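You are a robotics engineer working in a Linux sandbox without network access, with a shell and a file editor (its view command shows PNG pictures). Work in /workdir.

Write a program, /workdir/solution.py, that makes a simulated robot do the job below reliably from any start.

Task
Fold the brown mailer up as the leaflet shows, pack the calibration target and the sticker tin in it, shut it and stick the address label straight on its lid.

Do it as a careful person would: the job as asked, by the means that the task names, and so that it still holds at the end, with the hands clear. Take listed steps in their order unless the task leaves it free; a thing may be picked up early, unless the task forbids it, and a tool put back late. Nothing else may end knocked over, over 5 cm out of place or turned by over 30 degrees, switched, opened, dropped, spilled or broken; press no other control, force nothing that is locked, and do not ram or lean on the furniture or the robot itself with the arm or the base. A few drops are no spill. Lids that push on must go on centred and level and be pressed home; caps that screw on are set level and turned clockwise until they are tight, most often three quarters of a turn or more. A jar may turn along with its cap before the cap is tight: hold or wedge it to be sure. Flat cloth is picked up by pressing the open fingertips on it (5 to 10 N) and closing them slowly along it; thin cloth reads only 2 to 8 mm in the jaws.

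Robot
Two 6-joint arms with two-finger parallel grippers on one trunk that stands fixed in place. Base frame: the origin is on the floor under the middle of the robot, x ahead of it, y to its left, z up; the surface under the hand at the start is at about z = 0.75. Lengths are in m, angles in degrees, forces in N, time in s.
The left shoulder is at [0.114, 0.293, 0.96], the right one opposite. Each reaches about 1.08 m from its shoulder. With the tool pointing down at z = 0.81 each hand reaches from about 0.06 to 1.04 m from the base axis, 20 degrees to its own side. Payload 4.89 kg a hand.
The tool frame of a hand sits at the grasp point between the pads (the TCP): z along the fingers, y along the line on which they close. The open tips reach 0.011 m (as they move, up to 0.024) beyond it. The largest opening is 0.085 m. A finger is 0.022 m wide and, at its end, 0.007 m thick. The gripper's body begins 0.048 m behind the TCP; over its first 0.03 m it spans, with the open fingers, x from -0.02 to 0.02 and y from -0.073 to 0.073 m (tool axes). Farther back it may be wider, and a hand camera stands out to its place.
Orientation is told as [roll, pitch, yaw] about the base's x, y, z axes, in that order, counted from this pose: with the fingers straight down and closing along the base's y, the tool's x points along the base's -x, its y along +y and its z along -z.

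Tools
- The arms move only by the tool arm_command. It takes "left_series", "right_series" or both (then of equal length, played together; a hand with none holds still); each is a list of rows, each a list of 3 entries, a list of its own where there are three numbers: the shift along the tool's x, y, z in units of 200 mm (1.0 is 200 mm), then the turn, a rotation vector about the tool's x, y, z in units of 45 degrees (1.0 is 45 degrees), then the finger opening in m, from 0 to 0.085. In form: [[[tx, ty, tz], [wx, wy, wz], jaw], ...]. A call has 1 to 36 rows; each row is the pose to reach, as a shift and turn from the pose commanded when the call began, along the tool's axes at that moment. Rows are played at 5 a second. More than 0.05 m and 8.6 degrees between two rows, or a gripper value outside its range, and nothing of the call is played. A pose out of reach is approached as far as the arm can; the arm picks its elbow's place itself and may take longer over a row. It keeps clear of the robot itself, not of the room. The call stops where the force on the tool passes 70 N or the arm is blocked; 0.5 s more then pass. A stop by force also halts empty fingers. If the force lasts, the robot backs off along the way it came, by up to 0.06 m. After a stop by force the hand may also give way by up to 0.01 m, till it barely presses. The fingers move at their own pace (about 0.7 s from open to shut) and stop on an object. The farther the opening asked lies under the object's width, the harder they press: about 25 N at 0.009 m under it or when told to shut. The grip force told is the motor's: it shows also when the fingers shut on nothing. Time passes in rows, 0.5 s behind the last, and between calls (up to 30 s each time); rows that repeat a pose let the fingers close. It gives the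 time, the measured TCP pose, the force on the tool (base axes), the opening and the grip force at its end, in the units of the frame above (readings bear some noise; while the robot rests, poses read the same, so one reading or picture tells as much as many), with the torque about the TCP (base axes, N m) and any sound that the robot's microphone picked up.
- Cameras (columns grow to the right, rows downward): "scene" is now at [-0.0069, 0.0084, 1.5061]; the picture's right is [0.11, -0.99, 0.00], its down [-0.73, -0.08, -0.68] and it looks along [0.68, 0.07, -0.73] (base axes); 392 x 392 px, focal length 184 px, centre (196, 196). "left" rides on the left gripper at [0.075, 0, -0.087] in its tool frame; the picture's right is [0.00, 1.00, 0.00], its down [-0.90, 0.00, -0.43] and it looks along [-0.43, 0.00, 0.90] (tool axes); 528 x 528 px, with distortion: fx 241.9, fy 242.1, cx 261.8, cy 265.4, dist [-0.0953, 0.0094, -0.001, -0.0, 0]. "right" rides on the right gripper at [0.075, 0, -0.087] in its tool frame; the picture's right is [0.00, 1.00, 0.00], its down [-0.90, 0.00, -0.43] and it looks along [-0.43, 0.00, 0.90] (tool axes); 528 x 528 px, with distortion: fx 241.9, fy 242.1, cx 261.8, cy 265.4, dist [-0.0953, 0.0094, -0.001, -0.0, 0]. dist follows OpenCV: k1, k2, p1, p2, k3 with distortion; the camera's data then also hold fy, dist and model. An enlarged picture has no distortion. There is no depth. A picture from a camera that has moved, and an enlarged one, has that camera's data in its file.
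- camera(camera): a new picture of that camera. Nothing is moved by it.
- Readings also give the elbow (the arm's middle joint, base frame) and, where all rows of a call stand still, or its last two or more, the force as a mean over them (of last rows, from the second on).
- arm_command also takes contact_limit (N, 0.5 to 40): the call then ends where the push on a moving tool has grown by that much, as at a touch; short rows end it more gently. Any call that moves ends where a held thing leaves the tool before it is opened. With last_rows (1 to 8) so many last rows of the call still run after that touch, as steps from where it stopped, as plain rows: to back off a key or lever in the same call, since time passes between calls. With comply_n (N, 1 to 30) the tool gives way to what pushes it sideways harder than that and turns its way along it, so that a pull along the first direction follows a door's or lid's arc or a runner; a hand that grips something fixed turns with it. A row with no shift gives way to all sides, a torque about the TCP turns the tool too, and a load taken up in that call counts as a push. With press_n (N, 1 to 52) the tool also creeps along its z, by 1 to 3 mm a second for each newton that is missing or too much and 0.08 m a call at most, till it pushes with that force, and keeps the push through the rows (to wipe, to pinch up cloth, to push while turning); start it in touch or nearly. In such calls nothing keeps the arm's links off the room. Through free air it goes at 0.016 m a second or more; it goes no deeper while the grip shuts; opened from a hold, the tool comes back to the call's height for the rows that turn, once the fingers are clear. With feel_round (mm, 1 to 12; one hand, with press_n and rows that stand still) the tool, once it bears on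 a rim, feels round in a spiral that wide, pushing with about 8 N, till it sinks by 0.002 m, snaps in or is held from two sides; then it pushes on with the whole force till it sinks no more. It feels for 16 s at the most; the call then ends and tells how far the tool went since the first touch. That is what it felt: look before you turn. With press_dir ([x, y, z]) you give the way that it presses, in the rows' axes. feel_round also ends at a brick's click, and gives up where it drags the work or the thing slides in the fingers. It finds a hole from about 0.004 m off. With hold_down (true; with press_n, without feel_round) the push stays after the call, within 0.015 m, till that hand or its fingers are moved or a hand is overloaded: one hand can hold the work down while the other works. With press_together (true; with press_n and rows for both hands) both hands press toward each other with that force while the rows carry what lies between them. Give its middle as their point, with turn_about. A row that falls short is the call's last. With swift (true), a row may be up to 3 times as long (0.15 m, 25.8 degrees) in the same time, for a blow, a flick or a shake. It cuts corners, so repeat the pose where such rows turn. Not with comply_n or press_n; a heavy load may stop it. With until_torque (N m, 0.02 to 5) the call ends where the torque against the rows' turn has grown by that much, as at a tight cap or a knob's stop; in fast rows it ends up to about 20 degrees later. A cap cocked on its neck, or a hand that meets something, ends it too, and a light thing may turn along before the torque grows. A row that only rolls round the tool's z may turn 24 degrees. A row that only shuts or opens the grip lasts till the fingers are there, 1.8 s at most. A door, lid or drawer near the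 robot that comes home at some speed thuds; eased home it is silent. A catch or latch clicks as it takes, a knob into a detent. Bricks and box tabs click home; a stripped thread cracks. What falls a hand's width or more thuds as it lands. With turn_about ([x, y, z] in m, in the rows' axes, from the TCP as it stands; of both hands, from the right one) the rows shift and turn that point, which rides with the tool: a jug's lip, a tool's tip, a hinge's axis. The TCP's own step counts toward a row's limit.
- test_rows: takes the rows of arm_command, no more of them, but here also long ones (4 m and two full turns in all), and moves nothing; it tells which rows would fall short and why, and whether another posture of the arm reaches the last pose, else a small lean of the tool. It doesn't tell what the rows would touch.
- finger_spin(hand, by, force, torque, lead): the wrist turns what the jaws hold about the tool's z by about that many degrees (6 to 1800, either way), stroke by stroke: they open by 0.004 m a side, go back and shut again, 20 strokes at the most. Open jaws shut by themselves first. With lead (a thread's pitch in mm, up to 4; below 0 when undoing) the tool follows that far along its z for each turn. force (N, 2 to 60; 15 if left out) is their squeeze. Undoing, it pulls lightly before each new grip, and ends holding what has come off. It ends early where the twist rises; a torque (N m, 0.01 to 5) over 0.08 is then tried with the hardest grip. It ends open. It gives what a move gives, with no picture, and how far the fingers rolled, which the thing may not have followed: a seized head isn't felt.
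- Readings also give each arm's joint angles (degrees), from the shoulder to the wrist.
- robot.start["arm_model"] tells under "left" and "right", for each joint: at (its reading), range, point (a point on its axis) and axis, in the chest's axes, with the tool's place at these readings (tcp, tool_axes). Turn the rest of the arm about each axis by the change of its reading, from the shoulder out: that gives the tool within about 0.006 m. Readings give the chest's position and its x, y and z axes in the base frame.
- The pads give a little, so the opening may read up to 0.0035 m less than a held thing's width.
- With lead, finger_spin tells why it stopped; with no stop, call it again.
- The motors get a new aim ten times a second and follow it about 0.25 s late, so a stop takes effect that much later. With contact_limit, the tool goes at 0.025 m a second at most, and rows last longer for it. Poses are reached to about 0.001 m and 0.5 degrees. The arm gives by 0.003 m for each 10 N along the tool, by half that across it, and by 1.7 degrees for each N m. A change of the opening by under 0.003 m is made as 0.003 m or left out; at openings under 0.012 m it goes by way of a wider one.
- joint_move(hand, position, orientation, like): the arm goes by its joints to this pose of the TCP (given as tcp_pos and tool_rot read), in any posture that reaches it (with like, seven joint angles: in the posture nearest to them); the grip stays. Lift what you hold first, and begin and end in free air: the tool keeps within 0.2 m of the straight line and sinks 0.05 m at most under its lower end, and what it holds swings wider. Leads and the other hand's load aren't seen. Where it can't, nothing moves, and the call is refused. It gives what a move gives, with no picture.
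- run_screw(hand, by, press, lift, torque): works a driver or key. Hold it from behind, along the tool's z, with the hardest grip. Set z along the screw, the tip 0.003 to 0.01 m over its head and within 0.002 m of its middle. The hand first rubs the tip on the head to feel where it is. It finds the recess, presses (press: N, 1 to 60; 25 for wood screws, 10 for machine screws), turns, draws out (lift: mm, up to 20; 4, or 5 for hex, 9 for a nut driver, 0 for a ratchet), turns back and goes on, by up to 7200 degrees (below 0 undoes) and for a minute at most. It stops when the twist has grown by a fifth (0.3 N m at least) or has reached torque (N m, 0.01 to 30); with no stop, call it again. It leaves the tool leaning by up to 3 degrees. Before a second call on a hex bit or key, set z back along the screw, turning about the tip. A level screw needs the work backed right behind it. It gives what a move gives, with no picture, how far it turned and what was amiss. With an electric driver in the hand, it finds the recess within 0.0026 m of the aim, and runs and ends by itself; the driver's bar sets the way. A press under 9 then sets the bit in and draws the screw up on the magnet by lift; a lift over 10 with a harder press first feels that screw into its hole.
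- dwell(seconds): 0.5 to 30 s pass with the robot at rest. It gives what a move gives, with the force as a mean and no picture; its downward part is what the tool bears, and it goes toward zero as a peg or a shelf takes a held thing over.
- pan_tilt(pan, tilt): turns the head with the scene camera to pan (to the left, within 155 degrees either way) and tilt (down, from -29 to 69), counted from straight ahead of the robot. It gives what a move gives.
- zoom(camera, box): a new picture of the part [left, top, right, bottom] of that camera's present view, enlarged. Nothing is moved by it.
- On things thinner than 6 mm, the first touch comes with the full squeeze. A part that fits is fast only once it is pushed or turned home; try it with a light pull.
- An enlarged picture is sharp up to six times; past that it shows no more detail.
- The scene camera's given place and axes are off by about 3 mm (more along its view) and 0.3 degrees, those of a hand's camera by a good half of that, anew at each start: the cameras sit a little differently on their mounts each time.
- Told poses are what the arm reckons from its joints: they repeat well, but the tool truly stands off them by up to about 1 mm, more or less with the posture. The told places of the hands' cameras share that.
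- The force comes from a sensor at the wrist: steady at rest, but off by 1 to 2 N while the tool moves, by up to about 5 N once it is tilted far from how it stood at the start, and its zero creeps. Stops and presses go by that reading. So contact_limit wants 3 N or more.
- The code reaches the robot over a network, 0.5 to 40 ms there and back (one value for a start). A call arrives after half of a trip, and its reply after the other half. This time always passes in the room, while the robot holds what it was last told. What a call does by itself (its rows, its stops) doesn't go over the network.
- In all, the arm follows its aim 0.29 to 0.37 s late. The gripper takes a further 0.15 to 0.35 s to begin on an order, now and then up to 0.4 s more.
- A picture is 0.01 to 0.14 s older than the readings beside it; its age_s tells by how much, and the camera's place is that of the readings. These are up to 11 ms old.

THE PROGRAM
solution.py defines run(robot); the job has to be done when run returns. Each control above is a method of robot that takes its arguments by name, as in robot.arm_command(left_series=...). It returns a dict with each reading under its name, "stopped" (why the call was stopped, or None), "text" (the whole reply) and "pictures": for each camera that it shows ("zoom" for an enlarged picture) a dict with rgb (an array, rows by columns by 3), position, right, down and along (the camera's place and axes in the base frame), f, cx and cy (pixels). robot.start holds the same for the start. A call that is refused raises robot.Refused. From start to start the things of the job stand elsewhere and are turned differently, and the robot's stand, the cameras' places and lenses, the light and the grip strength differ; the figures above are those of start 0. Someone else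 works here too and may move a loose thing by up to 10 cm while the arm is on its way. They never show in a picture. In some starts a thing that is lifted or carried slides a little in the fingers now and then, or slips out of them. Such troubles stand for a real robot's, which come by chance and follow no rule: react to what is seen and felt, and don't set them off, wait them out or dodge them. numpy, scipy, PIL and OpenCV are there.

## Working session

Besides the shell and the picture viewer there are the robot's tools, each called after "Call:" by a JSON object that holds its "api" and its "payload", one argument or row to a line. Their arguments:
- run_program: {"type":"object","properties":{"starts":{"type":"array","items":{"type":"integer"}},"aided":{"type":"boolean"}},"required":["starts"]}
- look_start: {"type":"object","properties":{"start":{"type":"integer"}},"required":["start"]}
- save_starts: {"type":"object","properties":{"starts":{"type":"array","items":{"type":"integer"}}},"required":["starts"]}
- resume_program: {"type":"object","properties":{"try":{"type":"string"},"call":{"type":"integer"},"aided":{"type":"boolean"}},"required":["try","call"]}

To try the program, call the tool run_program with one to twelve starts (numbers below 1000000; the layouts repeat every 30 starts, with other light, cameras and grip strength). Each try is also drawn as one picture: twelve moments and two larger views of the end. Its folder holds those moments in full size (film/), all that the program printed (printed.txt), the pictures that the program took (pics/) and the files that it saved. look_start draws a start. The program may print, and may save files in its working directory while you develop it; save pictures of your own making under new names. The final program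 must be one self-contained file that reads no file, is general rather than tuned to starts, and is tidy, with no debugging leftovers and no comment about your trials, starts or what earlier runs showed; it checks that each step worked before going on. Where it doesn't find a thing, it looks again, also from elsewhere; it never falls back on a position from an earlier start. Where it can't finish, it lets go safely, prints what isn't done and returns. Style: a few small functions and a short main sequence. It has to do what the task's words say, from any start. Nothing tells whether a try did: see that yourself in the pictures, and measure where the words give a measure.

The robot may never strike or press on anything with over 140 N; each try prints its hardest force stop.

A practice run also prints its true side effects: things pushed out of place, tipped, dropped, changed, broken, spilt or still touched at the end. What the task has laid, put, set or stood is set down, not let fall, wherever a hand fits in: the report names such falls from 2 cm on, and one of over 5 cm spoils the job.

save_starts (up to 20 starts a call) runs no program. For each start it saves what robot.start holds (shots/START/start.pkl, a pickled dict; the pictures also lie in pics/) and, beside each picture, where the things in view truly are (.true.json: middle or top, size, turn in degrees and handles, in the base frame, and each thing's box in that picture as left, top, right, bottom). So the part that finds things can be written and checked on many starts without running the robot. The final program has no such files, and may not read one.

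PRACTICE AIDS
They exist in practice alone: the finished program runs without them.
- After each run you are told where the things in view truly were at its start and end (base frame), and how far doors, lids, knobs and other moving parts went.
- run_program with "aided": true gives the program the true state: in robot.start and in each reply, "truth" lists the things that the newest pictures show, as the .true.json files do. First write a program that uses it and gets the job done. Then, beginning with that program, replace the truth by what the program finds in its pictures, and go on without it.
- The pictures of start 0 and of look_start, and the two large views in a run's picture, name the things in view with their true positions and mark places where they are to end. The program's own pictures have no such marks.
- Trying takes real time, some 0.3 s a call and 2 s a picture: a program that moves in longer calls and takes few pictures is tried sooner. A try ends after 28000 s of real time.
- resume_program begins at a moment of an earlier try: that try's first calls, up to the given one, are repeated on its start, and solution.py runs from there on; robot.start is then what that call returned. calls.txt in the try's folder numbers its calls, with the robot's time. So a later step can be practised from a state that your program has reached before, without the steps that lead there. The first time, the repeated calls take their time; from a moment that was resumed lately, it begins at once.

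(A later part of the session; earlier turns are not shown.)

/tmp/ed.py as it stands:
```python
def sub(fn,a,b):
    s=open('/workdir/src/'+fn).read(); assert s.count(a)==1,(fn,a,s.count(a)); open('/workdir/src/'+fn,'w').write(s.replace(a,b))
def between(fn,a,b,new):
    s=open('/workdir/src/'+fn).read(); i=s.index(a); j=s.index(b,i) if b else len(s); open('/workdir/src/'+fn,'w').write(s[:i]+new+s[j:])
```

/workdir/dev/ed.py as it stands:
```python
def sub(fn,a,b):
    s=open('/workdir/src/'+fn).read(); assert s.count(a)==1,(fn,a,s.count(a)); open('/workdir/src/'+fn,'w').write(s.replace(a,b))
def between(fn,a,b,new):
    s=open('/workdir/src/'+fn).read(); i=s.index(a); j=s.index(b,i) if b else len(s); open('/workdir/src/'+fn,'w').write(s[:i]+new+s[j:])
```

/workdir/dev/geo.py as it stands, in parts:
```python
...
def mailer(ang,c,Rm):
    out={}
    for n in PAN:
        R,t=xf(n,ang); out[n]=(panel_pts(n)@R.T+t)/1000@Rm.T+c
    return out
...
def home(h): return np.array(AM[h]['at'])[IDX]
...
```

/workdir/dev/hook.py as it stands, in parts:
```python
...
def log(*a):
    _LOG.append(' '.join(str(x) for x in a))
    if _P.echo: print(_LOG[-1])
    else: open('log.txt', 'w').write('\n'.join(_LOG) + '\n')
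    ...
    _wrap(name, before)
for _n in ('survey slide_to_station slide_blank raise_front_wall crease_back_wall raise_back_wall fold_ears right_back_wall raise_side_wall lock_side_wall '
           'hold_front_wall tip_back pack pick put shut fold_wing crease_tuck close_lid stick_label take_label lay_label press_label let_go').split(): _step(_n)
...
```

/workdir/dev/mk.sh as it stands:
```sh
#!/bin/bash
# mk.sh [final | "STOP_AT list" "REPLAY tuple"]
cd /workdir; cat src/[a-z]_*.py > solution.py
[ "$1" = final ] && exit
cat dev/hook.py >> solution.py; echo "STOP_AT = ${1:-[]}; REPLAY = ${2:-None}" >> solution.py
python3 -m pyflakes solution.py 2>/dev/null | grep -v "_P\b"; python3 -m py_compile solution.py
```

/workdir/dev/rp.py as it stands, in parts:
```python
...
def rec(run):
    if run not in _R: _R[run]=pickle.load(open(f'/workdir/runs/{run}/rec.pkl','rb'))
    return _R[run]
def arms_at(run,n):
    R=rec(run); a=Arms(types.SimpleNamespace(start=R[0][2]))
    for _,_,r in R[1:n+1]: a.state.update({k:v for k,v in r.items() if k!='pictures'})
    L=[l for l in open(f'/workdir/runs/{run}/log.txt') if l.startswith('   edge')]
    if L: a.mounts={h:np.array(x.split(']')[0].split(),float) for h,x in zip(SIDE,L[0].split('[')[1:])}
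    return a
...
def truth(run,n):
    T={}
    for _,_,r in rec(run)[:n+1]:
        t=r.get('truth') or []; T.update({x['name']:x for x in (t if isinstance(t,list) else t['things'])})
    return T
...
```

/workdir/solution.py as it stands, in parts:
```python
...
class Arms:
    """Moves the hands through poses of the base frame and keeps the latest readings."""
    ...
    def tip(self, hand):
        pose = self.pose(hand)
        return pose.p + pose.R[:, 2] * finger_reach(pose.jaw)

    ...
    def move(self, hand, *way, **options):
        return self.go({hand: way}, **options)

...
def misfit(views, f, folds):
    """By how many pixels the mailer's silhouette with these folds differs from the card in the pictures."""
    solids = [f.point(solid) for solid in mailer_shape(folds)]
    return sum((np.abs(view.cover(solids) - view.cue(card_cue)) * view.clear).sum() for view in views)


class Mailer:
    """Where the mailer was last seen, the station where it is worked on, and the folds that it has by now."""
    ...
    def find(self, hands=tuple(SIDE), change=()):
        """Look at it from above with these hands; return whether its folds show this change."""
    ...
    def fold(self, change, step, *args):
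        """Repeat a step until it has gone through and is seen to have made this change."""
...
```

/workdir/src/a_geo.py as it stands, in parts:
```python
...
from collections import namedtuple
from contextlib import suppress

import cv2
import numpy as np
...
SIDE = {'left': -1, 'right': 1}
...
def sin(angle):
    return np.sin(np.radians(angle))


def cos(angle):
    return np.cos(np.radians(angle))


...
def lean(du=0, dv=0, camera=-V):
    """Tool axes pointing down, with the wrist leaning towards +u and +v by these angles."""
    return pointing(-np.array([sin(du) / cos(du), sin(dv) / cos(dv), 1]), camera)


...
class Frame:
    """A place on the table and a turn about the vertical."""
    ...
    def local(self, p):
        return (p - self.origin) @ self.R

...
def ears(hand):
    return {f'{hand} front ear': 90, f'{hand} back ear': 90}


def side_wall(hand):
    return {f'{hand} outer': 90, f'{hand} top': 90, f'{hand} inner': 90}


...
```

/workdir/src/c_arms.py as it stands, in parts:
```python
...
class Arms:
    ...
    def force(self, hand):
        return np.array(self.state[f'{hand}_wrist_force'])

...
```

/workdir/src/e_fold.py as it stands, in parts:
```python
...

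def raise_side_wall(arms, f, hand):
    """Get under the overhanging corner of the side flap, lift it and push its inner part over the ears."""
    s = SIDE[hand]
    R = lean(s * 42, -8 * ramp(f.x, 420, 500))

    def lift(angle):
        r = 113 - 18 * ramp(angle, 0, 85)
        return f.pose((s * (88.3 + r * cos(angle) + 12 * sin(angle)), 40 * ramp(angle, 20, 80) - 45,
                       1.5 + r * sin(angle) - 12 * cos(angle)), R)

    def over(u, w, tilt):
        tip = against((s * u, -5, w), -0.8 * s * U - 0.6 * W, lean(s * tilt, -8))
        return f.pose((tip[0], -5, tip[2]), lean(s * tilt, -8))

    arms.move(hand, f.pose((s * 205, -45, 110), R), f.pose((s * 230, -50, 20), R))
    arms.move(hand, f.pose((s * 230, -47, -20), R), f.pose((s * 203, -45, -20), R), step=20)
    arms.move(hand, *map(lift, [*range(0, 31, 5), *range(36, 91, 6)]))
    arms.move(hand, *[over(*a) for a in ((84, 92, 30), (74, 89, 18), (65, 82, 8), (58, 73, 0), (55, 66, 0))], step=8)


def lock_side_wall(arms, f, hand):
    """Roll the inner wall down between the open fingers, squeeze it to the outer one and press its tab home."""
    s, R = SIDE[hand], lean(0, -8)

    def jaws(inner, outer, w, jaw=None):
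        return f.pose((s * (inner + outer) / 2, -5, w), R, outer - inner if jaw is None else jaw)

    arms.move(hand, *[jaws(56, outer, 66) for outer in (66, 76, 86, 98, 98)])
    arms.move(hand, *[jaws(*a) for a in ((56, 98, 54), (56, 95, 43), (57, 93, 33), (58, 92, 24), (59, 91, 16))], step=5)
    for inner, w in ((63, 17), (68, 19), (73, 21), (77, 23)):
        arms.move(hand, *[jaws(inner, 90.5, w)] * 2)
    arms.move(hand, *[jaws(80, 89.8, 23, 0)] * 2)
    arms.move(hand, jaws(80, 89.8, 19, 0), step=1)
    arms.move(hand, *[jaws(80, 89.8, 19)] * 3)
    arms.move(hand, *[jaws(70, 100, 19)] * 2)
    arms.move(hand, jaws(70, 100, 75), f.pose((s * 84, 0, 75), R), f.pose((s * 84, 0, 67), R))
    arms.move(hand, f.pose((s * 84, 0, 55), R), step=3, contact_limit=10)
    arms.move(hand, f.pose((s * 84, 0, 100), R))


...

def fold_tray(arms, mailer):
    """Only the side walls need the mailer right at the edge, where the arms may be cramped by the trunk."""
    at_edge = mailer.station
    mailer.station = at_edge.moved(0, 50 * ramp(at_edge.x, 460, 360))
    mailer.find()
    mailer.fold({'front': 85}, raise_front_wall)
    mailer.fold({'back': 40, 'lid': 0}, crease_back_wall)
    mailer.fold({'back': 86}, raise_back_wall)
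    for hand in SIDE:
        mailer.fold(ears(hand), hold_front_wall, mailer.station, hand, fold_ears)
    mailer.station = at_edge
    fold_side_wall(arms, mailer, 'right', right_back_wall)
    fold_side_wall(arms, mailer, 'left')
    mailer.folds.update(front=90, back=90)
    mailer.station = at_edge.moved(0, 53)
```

View /tmp/sprung.png

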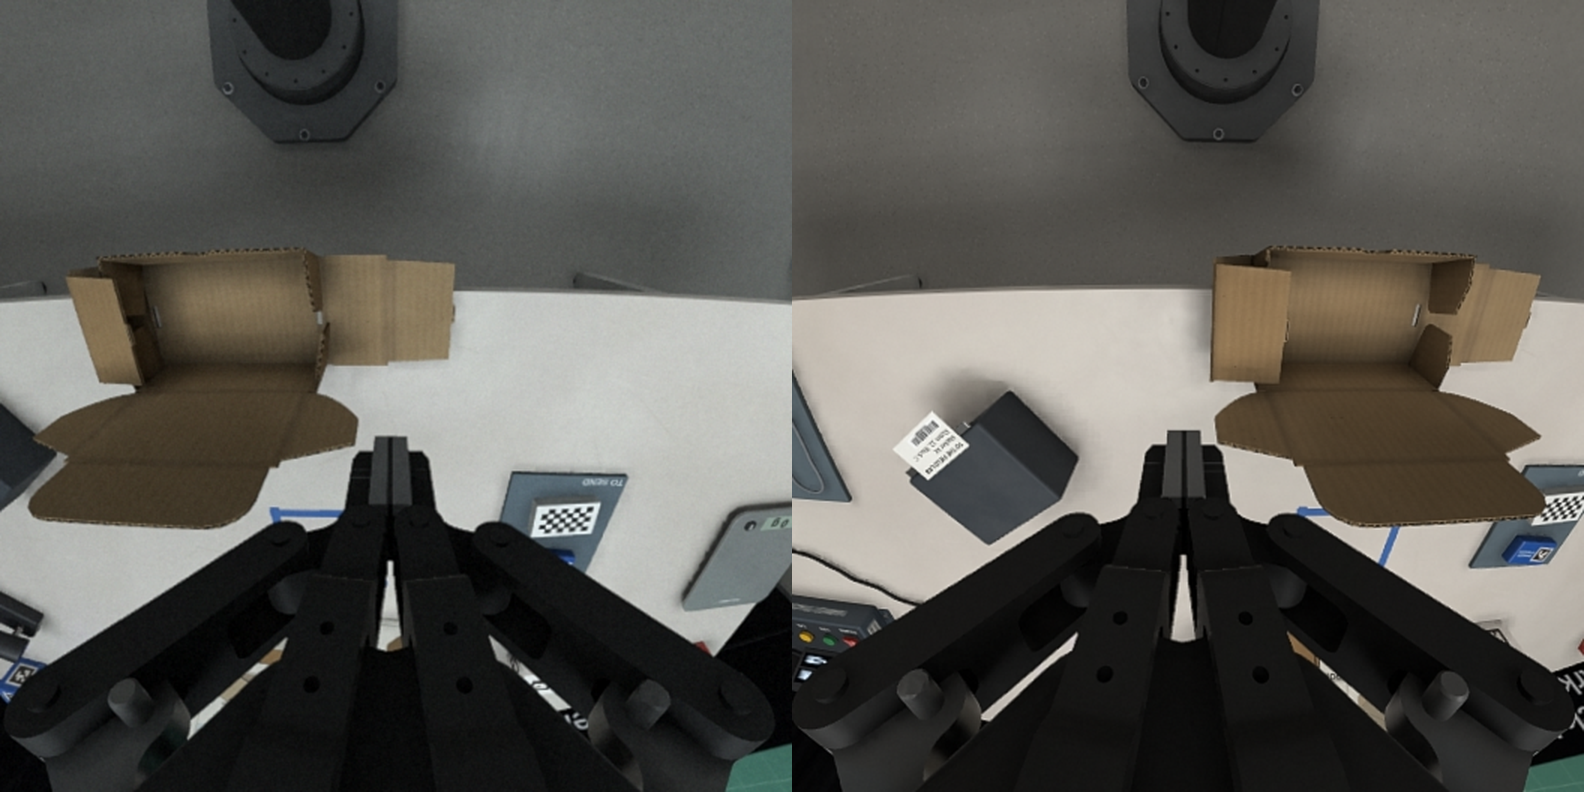

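```bash
cd /workdir && python3 - <<'E'
import sys; sys.path.insert(0,'dev')
from ed import *
sub('a_geo.py','''def side_wall(hand):
    return {f'{hand} outer': 90, f'{hand} top': 90, f'{hand} inner': 90}''','''def side_wall(hand, angle=90):
    return {f'{hand} {strip}': angle for strip in ('outer', 'top', 'inner')}''')
sub('e_fold.py','''def raise_side_wall(arms, f, hand):
    """Get under the overhanging corner of the side flap, lift it and push its inner part over the ears."""
''','''def astride(f, hand, inner, outer, w, tilt=0):
    """Open fingers across a side wall, their tips this far out; they may be tilted outwards about the outer tip."""
    s, half = SIDE[hand], (outer - inner) / 2
    return f.pose((s * (outer - half * cos(tilt)), -5, w + half * sin(tilt)), lean(s * tilt, -8), 2 * half)


def raise_side_wall(arms, f, hand):
    """Get under the overhanging corner of the side flap, lift it and push its inner part over the ears."""
''')
between('e_fold.py','def lock_side_wall','def fold_tray','''def shove_side_wall(arms, f, hand):
    """Push a side wall that has sprung half open upright again, and get the fingers astride it."""
    arms.move(hand, astride(f, hand, 118, 160, 110, 35), astride(f, hand, 118, 160, 36, 35))
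    arms.move(hand, astride(f, hand, 53, 95, 40, 35), astride(f, hand, 53, 95, 44), step=10)


def lock_side_wall(arms, f, hand):
    """Roll the inner wall down between the fingers, squeeze it to the outer one, ease off and press its tab home."""
    s, R = SIDE[hand], lean(0, -8)

    def jaws(inner, outer, w, shut=False):
        pose = astride(f, hand, inner, outer, w)
        return f.pose((s * (inner + outer) / 2, -5, w), R) if shut else pose

    arms.move(hand, *[jaws(*a) for a in ((56, 95, 43), (57, 93, 33), (58, 92, 24), (59, 91, 16))], step=5)
    for inner, w in ((63, 17), (68, 19), (73, 21), (77, 23)):
        arms.move(hand, *[jaws(inner, 90.5, w)] * 2)
    arms.move(hand, *[f.pose((s * 84.9, -5, 23), R)] * 2)
    arms.move(hand, f.pose((s * 84.9, -5, 19), R), step=1)
    arms.move(hand, *[jaws(80, 89.8, 19)] * 3)
    arms.move(hand, *[jaws(70, 100, 19)] * 2)
    arms.move(hand, jaws(70, 100, 75), f.pose((s * 84, 0, 75), R), f.pose((s * 84, 0, 67), R))
    arms.move(hand, f.pose((s * 84, 0, 55), R), step=3, contact_limit=10)
    arms.move(hand, f.pose((s * 84, 0, 100), R))


def fold_side_wall(arms, mailer, hand, *first):
    """Fold it over the ears from where it is seen to be; once more if its tab is not heard to click home."""
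    def stand_up(*args):
        flat, ajar = (misfit(mailer.views, mailer.frame, {**mailer.folds, **side_wall(hand, a)}) for a in (0, 56))
        (raise_side_wall if flat < ajar else shove_side_wall)(*args)

    arms.clicked = False
    for _ in range(2):
        mailer.fold(side_wall(hand), hold_front_wall, mailer.station, hand, *first, stand_up, lock_side_wall)
        if arms.clicked:
            return


''')
sub('e_fold.py','''    def jaws(inner, outer, w, shut=False):
        pose = astride(f, hand, inner, outer, w)
        return f.pose((s * (inner + outer) / 2, -5, w), R) if shut else pose

''','''    def jaws(*place):
        return astride(f, hand, *place)

''')
sub('e_fold.py','''(58, 73, 0), (55, 66, 0))], step=8)
''','''(58, 73, 0), (55, 66, 0))], step=8)
    arms.move(hand, *[astride(f, hand, 56, outer, 66) for outer in (66, 76, 86, 98, 98)])
    arms.move(hand, astride(f, hand, 56, 98, 54), step=5)
''')
E
sed -i 's/raise_side_wall lock_side_wall /raise_side_wall shove_side_wall lock_side_wall /' dev/hook.py
cat > dev/side_probe2.py <<'E'

def _run(robot):
    arms = Arms(robot)
    for h in SIDE: arms.aim[h] = arms.aim[h]._replace(jaw=0)
    station = Frame(512.3, 60, -90)
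    m = Mailer.__new__(Mailer); m.arms, m.frame, m.station, m.views = arms, station, station, []
    m.folds = {'front': 85, 'back': 86, 'lid': 0, **ears('left'), **ears('right')}
    log('seen folded', m.find(change=side_wall('right')))
    log('misfit', [round(misfit(m.views, m.frame, {**m.folds, **side_wall('right', a)})) for a in (0, 56, 90)], [round(misfit(m.views, m.frame, {**m.folds, **side_wall('right', 56), **side_wall('left', a)})) for a in (0, 56, 90)])
    fold_side_wall(arms, m, 'right', right_back_wall)
    log('clicked', arms.clicked)
    fold_side_wall(arms, m, 'left')
    log('clicked', arms.clicked)
E
dev/mk.sh && cat dev/side_probe2.py >> solution.py && sed -n 118,200p src/e_fold.py
```

```text
def astride(f, hand, inner, outer, w, tilt=0):
    """Open fingers across a side wall, their tips this far out; they may be tilted outwards about the outer tip."""
    s, half = SIDE[hand], (outer - inner) / 2
    return f.pose((s * (outer - half * cos(tilt)), -5, w + half * sin(tilt)), lean(s * tilt, -8), 2 * half)


def raise_side_wall(arms, f, hand):
    """Get under the overhanging corner of the side flap, lift it and push its inner part over the ears."""
    s = SIDE[hand]
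    R = lean(s * 42, -8 * ramp(f.x, 420, 500))

    def lift(angle):
        r = 113 - 18 * ramp(angle, 0, 85)
        return f.pose((s * (88.3 + r * cos(angle) + 12 * sin(angle)), 40 * ramp(angle, 20, 80) - 45,
                       1.5 + r * sin(angle) - 12 * cos(angle)), R)

    def over(u, w, tilt):
        tip = against((s * u, -5, w), -0.8 * s * U - 0.6 * W, lean(s * tilt, -8))
        return f.pose((tip[0], -5, tip[2]), lean(s * tilt, -8))

    arms.move(hand, f.pose((s * 205, -45, 110), R), f.pose((s * 230, -50, 20), R))
    arms.move(hand, f.pose((s * 230, -47, -20), R), f.pose((s * 203, -45, -20), R), step=20)
    arms.move(hand, *map(lift, [*range(0, 31, 5), *range(36, 91, 6)]))
    arms.move(hand, *[over(*a) for a in ((84, 92, 30), (74, 89, 18), (65, 82, 8), (58, 73, 0), (55, 66, 0))], step=8)
    arms.move(hand, *[astride(f, hand, 56, outer, 66) for outer in (66, 76, 86, 98, 98)])
    arms.move(hand, astride(f, hand, 56, 98, 54), step=5)


def shove_side_wall(arms, f, hand):
    """Push a side wall that has sprung half open upright again, and get the fingers astride it."""
    arms.move(hand, astride(f, hand, 118, 160, 110, 35), astride(f, hand, 118, 160, 36, 35))
    arms.move(hand, astride(f, hand, 53, 95, 40, 35), astride(f, hand, 53, 95, 44), step=10)


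def lock_side_wall(arms, f, hand):
    """Roll the inner wall down between the fingers, squeeze it to the outer one, ease off and press its tab home."""
    s, R = SIDE[hand], lean(0, -8)

    def jaws(*place):
        return astride(f, hand, *place)

    arms.move(hand, *[jaws(*a) for a in ((56, 95, 43), (57, 93, 33), (58, 92, 24), (59, 91, 16))], step=5)
    for inner, w in ((63, 17), (68, 19), (73, 21), (77, 23)):
        arms.move(hand, *[jaws(inner, 90.5, w)] * 2)
    arms.move(hand, *[f.pose((s * 84.9, -5, 23), R)] * 2)
    arms.move(hand, f.pose((s * 84.9, -5, 19), R), step=1)
    arms.move(hand, *[jaws(80, 89.8, 19)] * 3)
    arms.move(hand, *[jaws(70, 100, 19)] * 2)
    arms.move(hand, jaws(70, 100, 75), f.pose((s * 84, 0, 75), R), f.pose((s * 84, 0, 67), R))
    arms.move(hand, f.pose((s * 84, 0, 55), R), step=3, contact_limit=10)
    arms.move(hand, f.pose((s * 84, 0, 100), R))


def fold_side_wall(arms, mailer, hand, *first):
    """Fold it over the ears from where it is seen to be; once more if its tab is not heard to click home."""
    def stand_up(*args):
        flat, ajar = (misfit(mailer.views, mailer.frame, {**mailer.folds, **side_wall(hand, a)}) for a in (0, 56))
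        (raise_side_wall if flat < ajar else shove_side_wall)(*args)

    arms.clicked = False
    for _ in range(2):
        mailer.fold(side_wall(hand), hold_front_wall, mailer.station, hand, *first, stand_up, lock_side_wall)
        if arms.clicked:
            return


def fold_tray(arms, mailer):
    """Only the side walls need the mailer right at the edge, where the arms may be cramped by the trunk."""
    at_edge = mailer.station
    mailer.station = at_edge.moved(0, 50 * ramp(at_edge.x, 460, 360))
    mailer.find()
    mailer.fold({'front': 85}, raise_front_wall)
    mailer.fold({'back': 40, 'lid': 0}, crease_back_wall)
    mailer.fold({'back': 86}, raise_back_wall)
    for hand in SIDE:
        mailer.fold(ears(hand), hold_front_wall, mailer.station, hand, fold_ears)
    mailer.station = at_edge
    fold_side_wall(arms, mailer, 'right', right_back_wall)
    fold_side_wall(arms, mailer, 'left')
    mailer.folds.update(front=90, back=90)
    mailer.station = at_edge.moved(0, 53)
```

Call:
{"api": "resume_program", "payload": {
  "try": "063_start27",
  "call": 115,
  "aided": true
}}

```text
start 27: the program ran to its end; ended at 343 s after 55 calls; force stops 0; side effects: none; picture: runs/070_start27/film.png
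truly, at the start (base frame, m): brown mailer middle [0.697, 0.073, 0.751], turned -9.0 degrees; calibration target middle [0.759, 0.427, 0.766], turned -88.0 degrees; brown mailer inside top [0.698, 0.077, 0.753], turned -9.0 degrees; sticker tin middle [0.845, 0.422, 0.766], turned -100.0 degrees; address label middle [0.62, -0.33, 0.825], turned -53.0 degrees; label feeder middle [0.669, -0.293, 0.787], turned -53.0 degrees; brown mailer left front ear middle [0.579, 0.012, 0.751], turned to -0.0 degrees (shut 90.0, open 0.0); brown mailer left lid wing middle [0.625, 0.246, 0.751], turned to 0.0 degrees (shut 90.0, open 0.0); brown mailer front wall middle [0.685, -0.006, 0.751], turned to 0.0 degrees (shut 90.0, open 0.0); brown mailer tuck flap middle [0.733, 0.305, 0.751], turned to -0.0 degrees (shut 90.0, open 0.0); brown mailer left outer wall middle [0.581, 0.091, 0.751], turned to -0.0 degrees (shut 90.0, open 0.0); brown mailer left wall top middle [0.549, 0.096, 0.751], turned to -0.0 degrees (shut 90.0, open 0.0); brown mailer left back ear middle [0.603, 0.168, 0.751], turned to 0.0 degrees (shut 90.0, open 0.0); brown mailer left inner wall middle [0.518, 0.101, 0.751], turned to -0.0 degrees (shut 90.0, open 0.0); brown mailer lid middle [0.722, 0.231, 0.751], turned to -0.0 degrees (shut 90.0, open 0.0); kitting board middle [0.797, 0.425, 0.754], turned -93.0 degrees
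truly, at the end (base frame, m): brown mailer middle [0.511, 0.059, 0.751], turned -90.0 degrees; calibration target middle [0.759, 0.427, 0.766], turned -88.0 degrees; brown mailer inside top [0.515, 0.059, 0.753], turned -90.0 degrees; sticker tin middle [0.845, 0.422, 0.766], turned -100.0 degrees; address label middle [0.62, -0.33, 0.825], turned -53.0 degrees; brown mailer left lid wing middle [0.563, 0.157, 0.86], turned to 0.7 degrees (shut 90.0, open 0.0); brown mailer right lid wing middle [0.563, -0.039, 0.86], turned to 1.3 degrees (shut 90.0, open 0.0); brown mailer tuck flap middle [0.563, 0.059, 0.935], turned to 0.9 degrees (shut 90.0, open 0.0); brown mailer left wall top middle [0.511, 0.144, 0.81], turned to 90.2 degrees (shut 90.0, open 0.0); brown mailer right wall top middle [0.511, -0.026, 0.81], turned to 85.2 degrees (shut 90.0, open 0.0); brown mailer lid middle [0.563, 0.059, 0.859], turned to 0.9 degrees (shut 90.0, open 0.0); brown mailer left outer wall middle [0.511, 0.148, 0.781], turned to 89.5 degrees (shut 90.0, open 0.0); brown mailer right outer wall middle [0.511, -0.029, 0.781], turned to 89.5 degrees (shut 90.0, open 0.0); brown mailer right inner wall middle [0.511, -0.022, 0.782], turned to 94.1 degrees (shut 90.0, open 0.0); brown mailer left inner wall middle [0.511, 0.141, 0.781], turned to 89.1 degrees (shut 90.0, open 0.0); brown mailer back wall middle [0.563, 0.059, 0.781], turned to 89.2 degrees (shut 90.0, open 0.0)
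truly, parts that move: brown mailer left front ear turns from 90 (shut) to 0 (open) degrees: -0 at the start, -0 to 90 on the way, 89.4 at the end; brown mailer left lid wing turns from 90 (shut) to 0 (open) degrees: 0 at the start, 0 to 0.8 on the way, 0.7 at the end; brown mailer front wall turns from 90 (shut) to 0 (open) degrees: 0 at the start, 0 to 91.5 on the way, 90.3 at the end; brown mailer tuck flap turns from 90 (shut) to 0 (open) degrees: -0 at the start, -0 to 0.9 on the way, 0.9 at the end; brown mailer left outer wall turns from 90 (shut) to 0 (open) degrees: -0 at the start, -0 to 90.4 on the way, 89.5 at the end; brown mailer left wall top turns from 90 (shut) to 0 (open) degrees: -0 at the start, -0 to 98.7 on the way, 90.2 at the end; brown mailer left back ear turns from 90 (shut) to 0 (open) degrees: 0 at the start, 0 to 90 on the way, 89.4 at the end; brown mailer left inner wall turns from 90 (shut) to 0 (open) degrees: -0 at the start, -0 to 110 on the way, 89.1 at the end
```

```bash
cd /workdir && cut -c1-230 runs/070_start27/log.txt; python3 - <<'E'
import sys; sys.path.insert(0,'/workdir/dev')
from rp import *
run='070_start27'; f=Frame(512.3,60,-90)
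for n in range(1,30):
    name,kw,r=rec(run)[n]
    if name!='arm_command': continue
    A=arms_at(run,n); T=truth(run,n); g=lambda k:T.get(f'brown mailer right {k}',{}).get('now',np.nan)
    print(n,f.local(A.tip('right')).round(),(A.force('right')@f.R).round(),'j%.0f'%A.pose('right').jaw,[g(k) for k in('outer wall','wall top','inner wall')],'click' in r['text'])
E
```

```text
   #4 mailer (511.4,60.9,-89.9) err(-1.9,-0.6,0.1) sup 0.73 front=80 back=84 lid=2 | Rin61 Rtop54 Rfe88 Lfe87 Rout51 Lbe81 Rbe82
seen folded False
misfit [10939, 4854, 8125] [4854, 10074, 11918]
#4 253s hold_front_wall right
#7 260s right_back_wall right
#10 269s shove_side_wall right
#12 274s lock_side_wall right
   #23 stopped in row 4 (right hand): the force on the tool changed by as muc heard: click
   #29 mailer (512.9,60.2,-89.7) err(-1.2,-0.1,0.3) sup 0.95 front=86 back=88 lid=2 | Rin94 Rtop85 Rfe89 Lfe87 Rout90 Lbe81 Rbe89 front90 back86
clicked True
#29 297s hold_front_wall left
#32 304s raise_side_wall left
#38 318s lock_side_wall left
   #49 stopped in row 4 (left hand): the force on the tool changed by as much heard: click
   #55 mailer (511.2,59.5,-89.6) err(-0.5,0.2,0.4) sup 0.96 front=89 back=88 lid=2 | Rin94 Rtop85 Rfe89 Lfe89 Rout90 Lbe89 Ltop90 Rbe89 front90 Lout90 back89 Lin89
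clicked True
end #55 343s real 120s cpu 2s | Rin94 Rtop85 Rfe89 Lfe89 Rout90 Lbe89 Ltop90 Rbe89 front90 Lout90 back89 Lin89
1 [150.   0. 240.] [ 0. -1. -0.] j0 [50.7, 54.1, 61.3] False
5 [150.   0. 240.] [ 0. -1. -0.] j0 [50.7, 54.1, 61.3] False
6 [150.   0. 240.] [ 0. -1. -0.] j0 [50.7, 54.1, 61.1] False
7 [150.   0. 240.] [ 0. -1. -0.] j0 [50.7, 54.1, 61.1] False
8 [105.  80. 120.] [-0.  0.  1.] j0 [50.7, 54.0, 61.1] False
9 [105.  52. 121.] [0. 1. 1.] j0 [50.7, 54.0, 61.1] False
10 [185.  19. 121.] [0. 0. 0.] j0 [50.7, 54.0, 61.1] False
11 [142.  -6.  49.] [-0. -0.  1.] j42 [49.7, 54.0, 61.1] False
12 [74. -5. 44.] [ 1. -1. -1.] j42 [85.2, 59.1, 67.0] False
13 [75. -6. 17.] [ 1. -0.  1.] j32 [89.1, 73.6, 80.3] False
14 [77. -5. 17.] [ 1. -0. -0.] j27 [89.1, 74.4, 84.2] False
15 [80. -5. 19.] [ 1. -1. -3.] j22 [88.9, 75.9, 88.9] False
16 [82. -6. 21.] [ 1. -1. -2.] j17 [89.0, 76.7, 93.0] False
17 [84. -5. 23.] [-0. -1. -3.] j14 [89.4, 72.5, 101.0] False
18 [85. -5. 23.] [ 1. -1. -2.] j10 [90.0, 69.8, 110.2] False
19 [85. -5. 21.] [ 1. -1.  3.] j10 [90.0, 70.1, 110.0] False
20 [85. -5. 20.] [ 1. -0. -0.] j10 [89.8, 75.6, 104.4] False
21 [85. -5. 19.] [ 0. -0. -0.] j30 [89.7, 76.0, 103.1] False
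22 [84. -1. 67.] [ 1. -0. -0.] j0 [89.7, 76.2, 102.9] False
23 [83. -1. 63.] [-0. -1.  0.] j0 [89.5, 85.3, 94.0] True
24 [ 85.   0. 100.] [ 1. -0. -1.] j0 [89.5, 85.3, 94.0] False
25 [ 85.   0. 100.] [-0. -0. -1.] j0 [89.5, 85.3, 94.0] False
26 [149.  -1. 240.] [ 0. -1. -1.] j0 [89.5, 85.3, 94.0] False
```

```bash
cd /workdir && python3 - <<'E'
import sys; sys.path.insert(0,'dev')
from ed import *
sub('e_fold.py','''    s, R = SIDE[hand], lean(0, -8)

    def jaws(*place):
        return astride(f, hand, *place)

''','''    s, R, jaws = SIDE[hand], lean(0, -8), partial(astride, f, hand)
''')
sub('a_geo.py','from contextlib import suppress\n','from contextlib import suppress\nfrom functools import partial\n')
E
dev/mk.sh; cat dev/lg.sh
```

```text
#!/bin/bash
# lg.sh [-s] NNN... : logs; -s = only the unusual lines
cd /workdir; S=0; [ "$1" = -s ] && S=1 && shift
for d in $( [ -z "$1" ] && ls -d runs/* | tail -1 || for n in "$@"; do ls -d runs/${n}*; done); do echo "== $d"
python3 - $d $S <<'P'
import sys,re
d,S=sys.argv[1],int(sys.argv[2]); last={}; out=[]; seen=set()
for l in open(d+'/log.txt'):
    l=l.rstrip()
    if '|' in l:
        a,b=l.split('|'); now=dict(re.findall(r'([A-Za-z]+)(-?\d+)',b)); l=a+'|'+' '.join(k+v for k,v in now.items() if abs(int(v)-int(last.get(k,0)))>2 or l.startswith('end') and k in('lid','tuck')); last=now
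    l=l.replace('the force on the tool changed by as much','touch').replace('the force on the tool changed by as muc','touch').replace('stopped in ','').replace(' hand)',')')
    if re.search(r'touch$|held thing',l) and not (S==0 and 'held' in l): continue
    if S:
        if l.startswith('#'):
            tag=l.split(' ',2)[2]
            if tag in seen and not tag.startswith('hold_front'): out.append('AGAIN '+l)
            seen.add(tag); continue
        m=re.search(r'err\(([-\d.]+),([-\d.]+),([-\d.]+)\).*sup ([\d.]+)',l)
        if m and max(abs(float(m[1])),abs(float(m[2])))<3.6 and abs(float(m[3]))<1.5 and float(m[4])>(.5 if 'feeder' in l else .68): continue
        if 'click' in l or 'inside None' in l or 'None sup 0.[012]' in l or 'None sup 0.0' in l or '   edge' in l: continue
    out.append(l[:200])
print('\n'.join(out))
P
done
```

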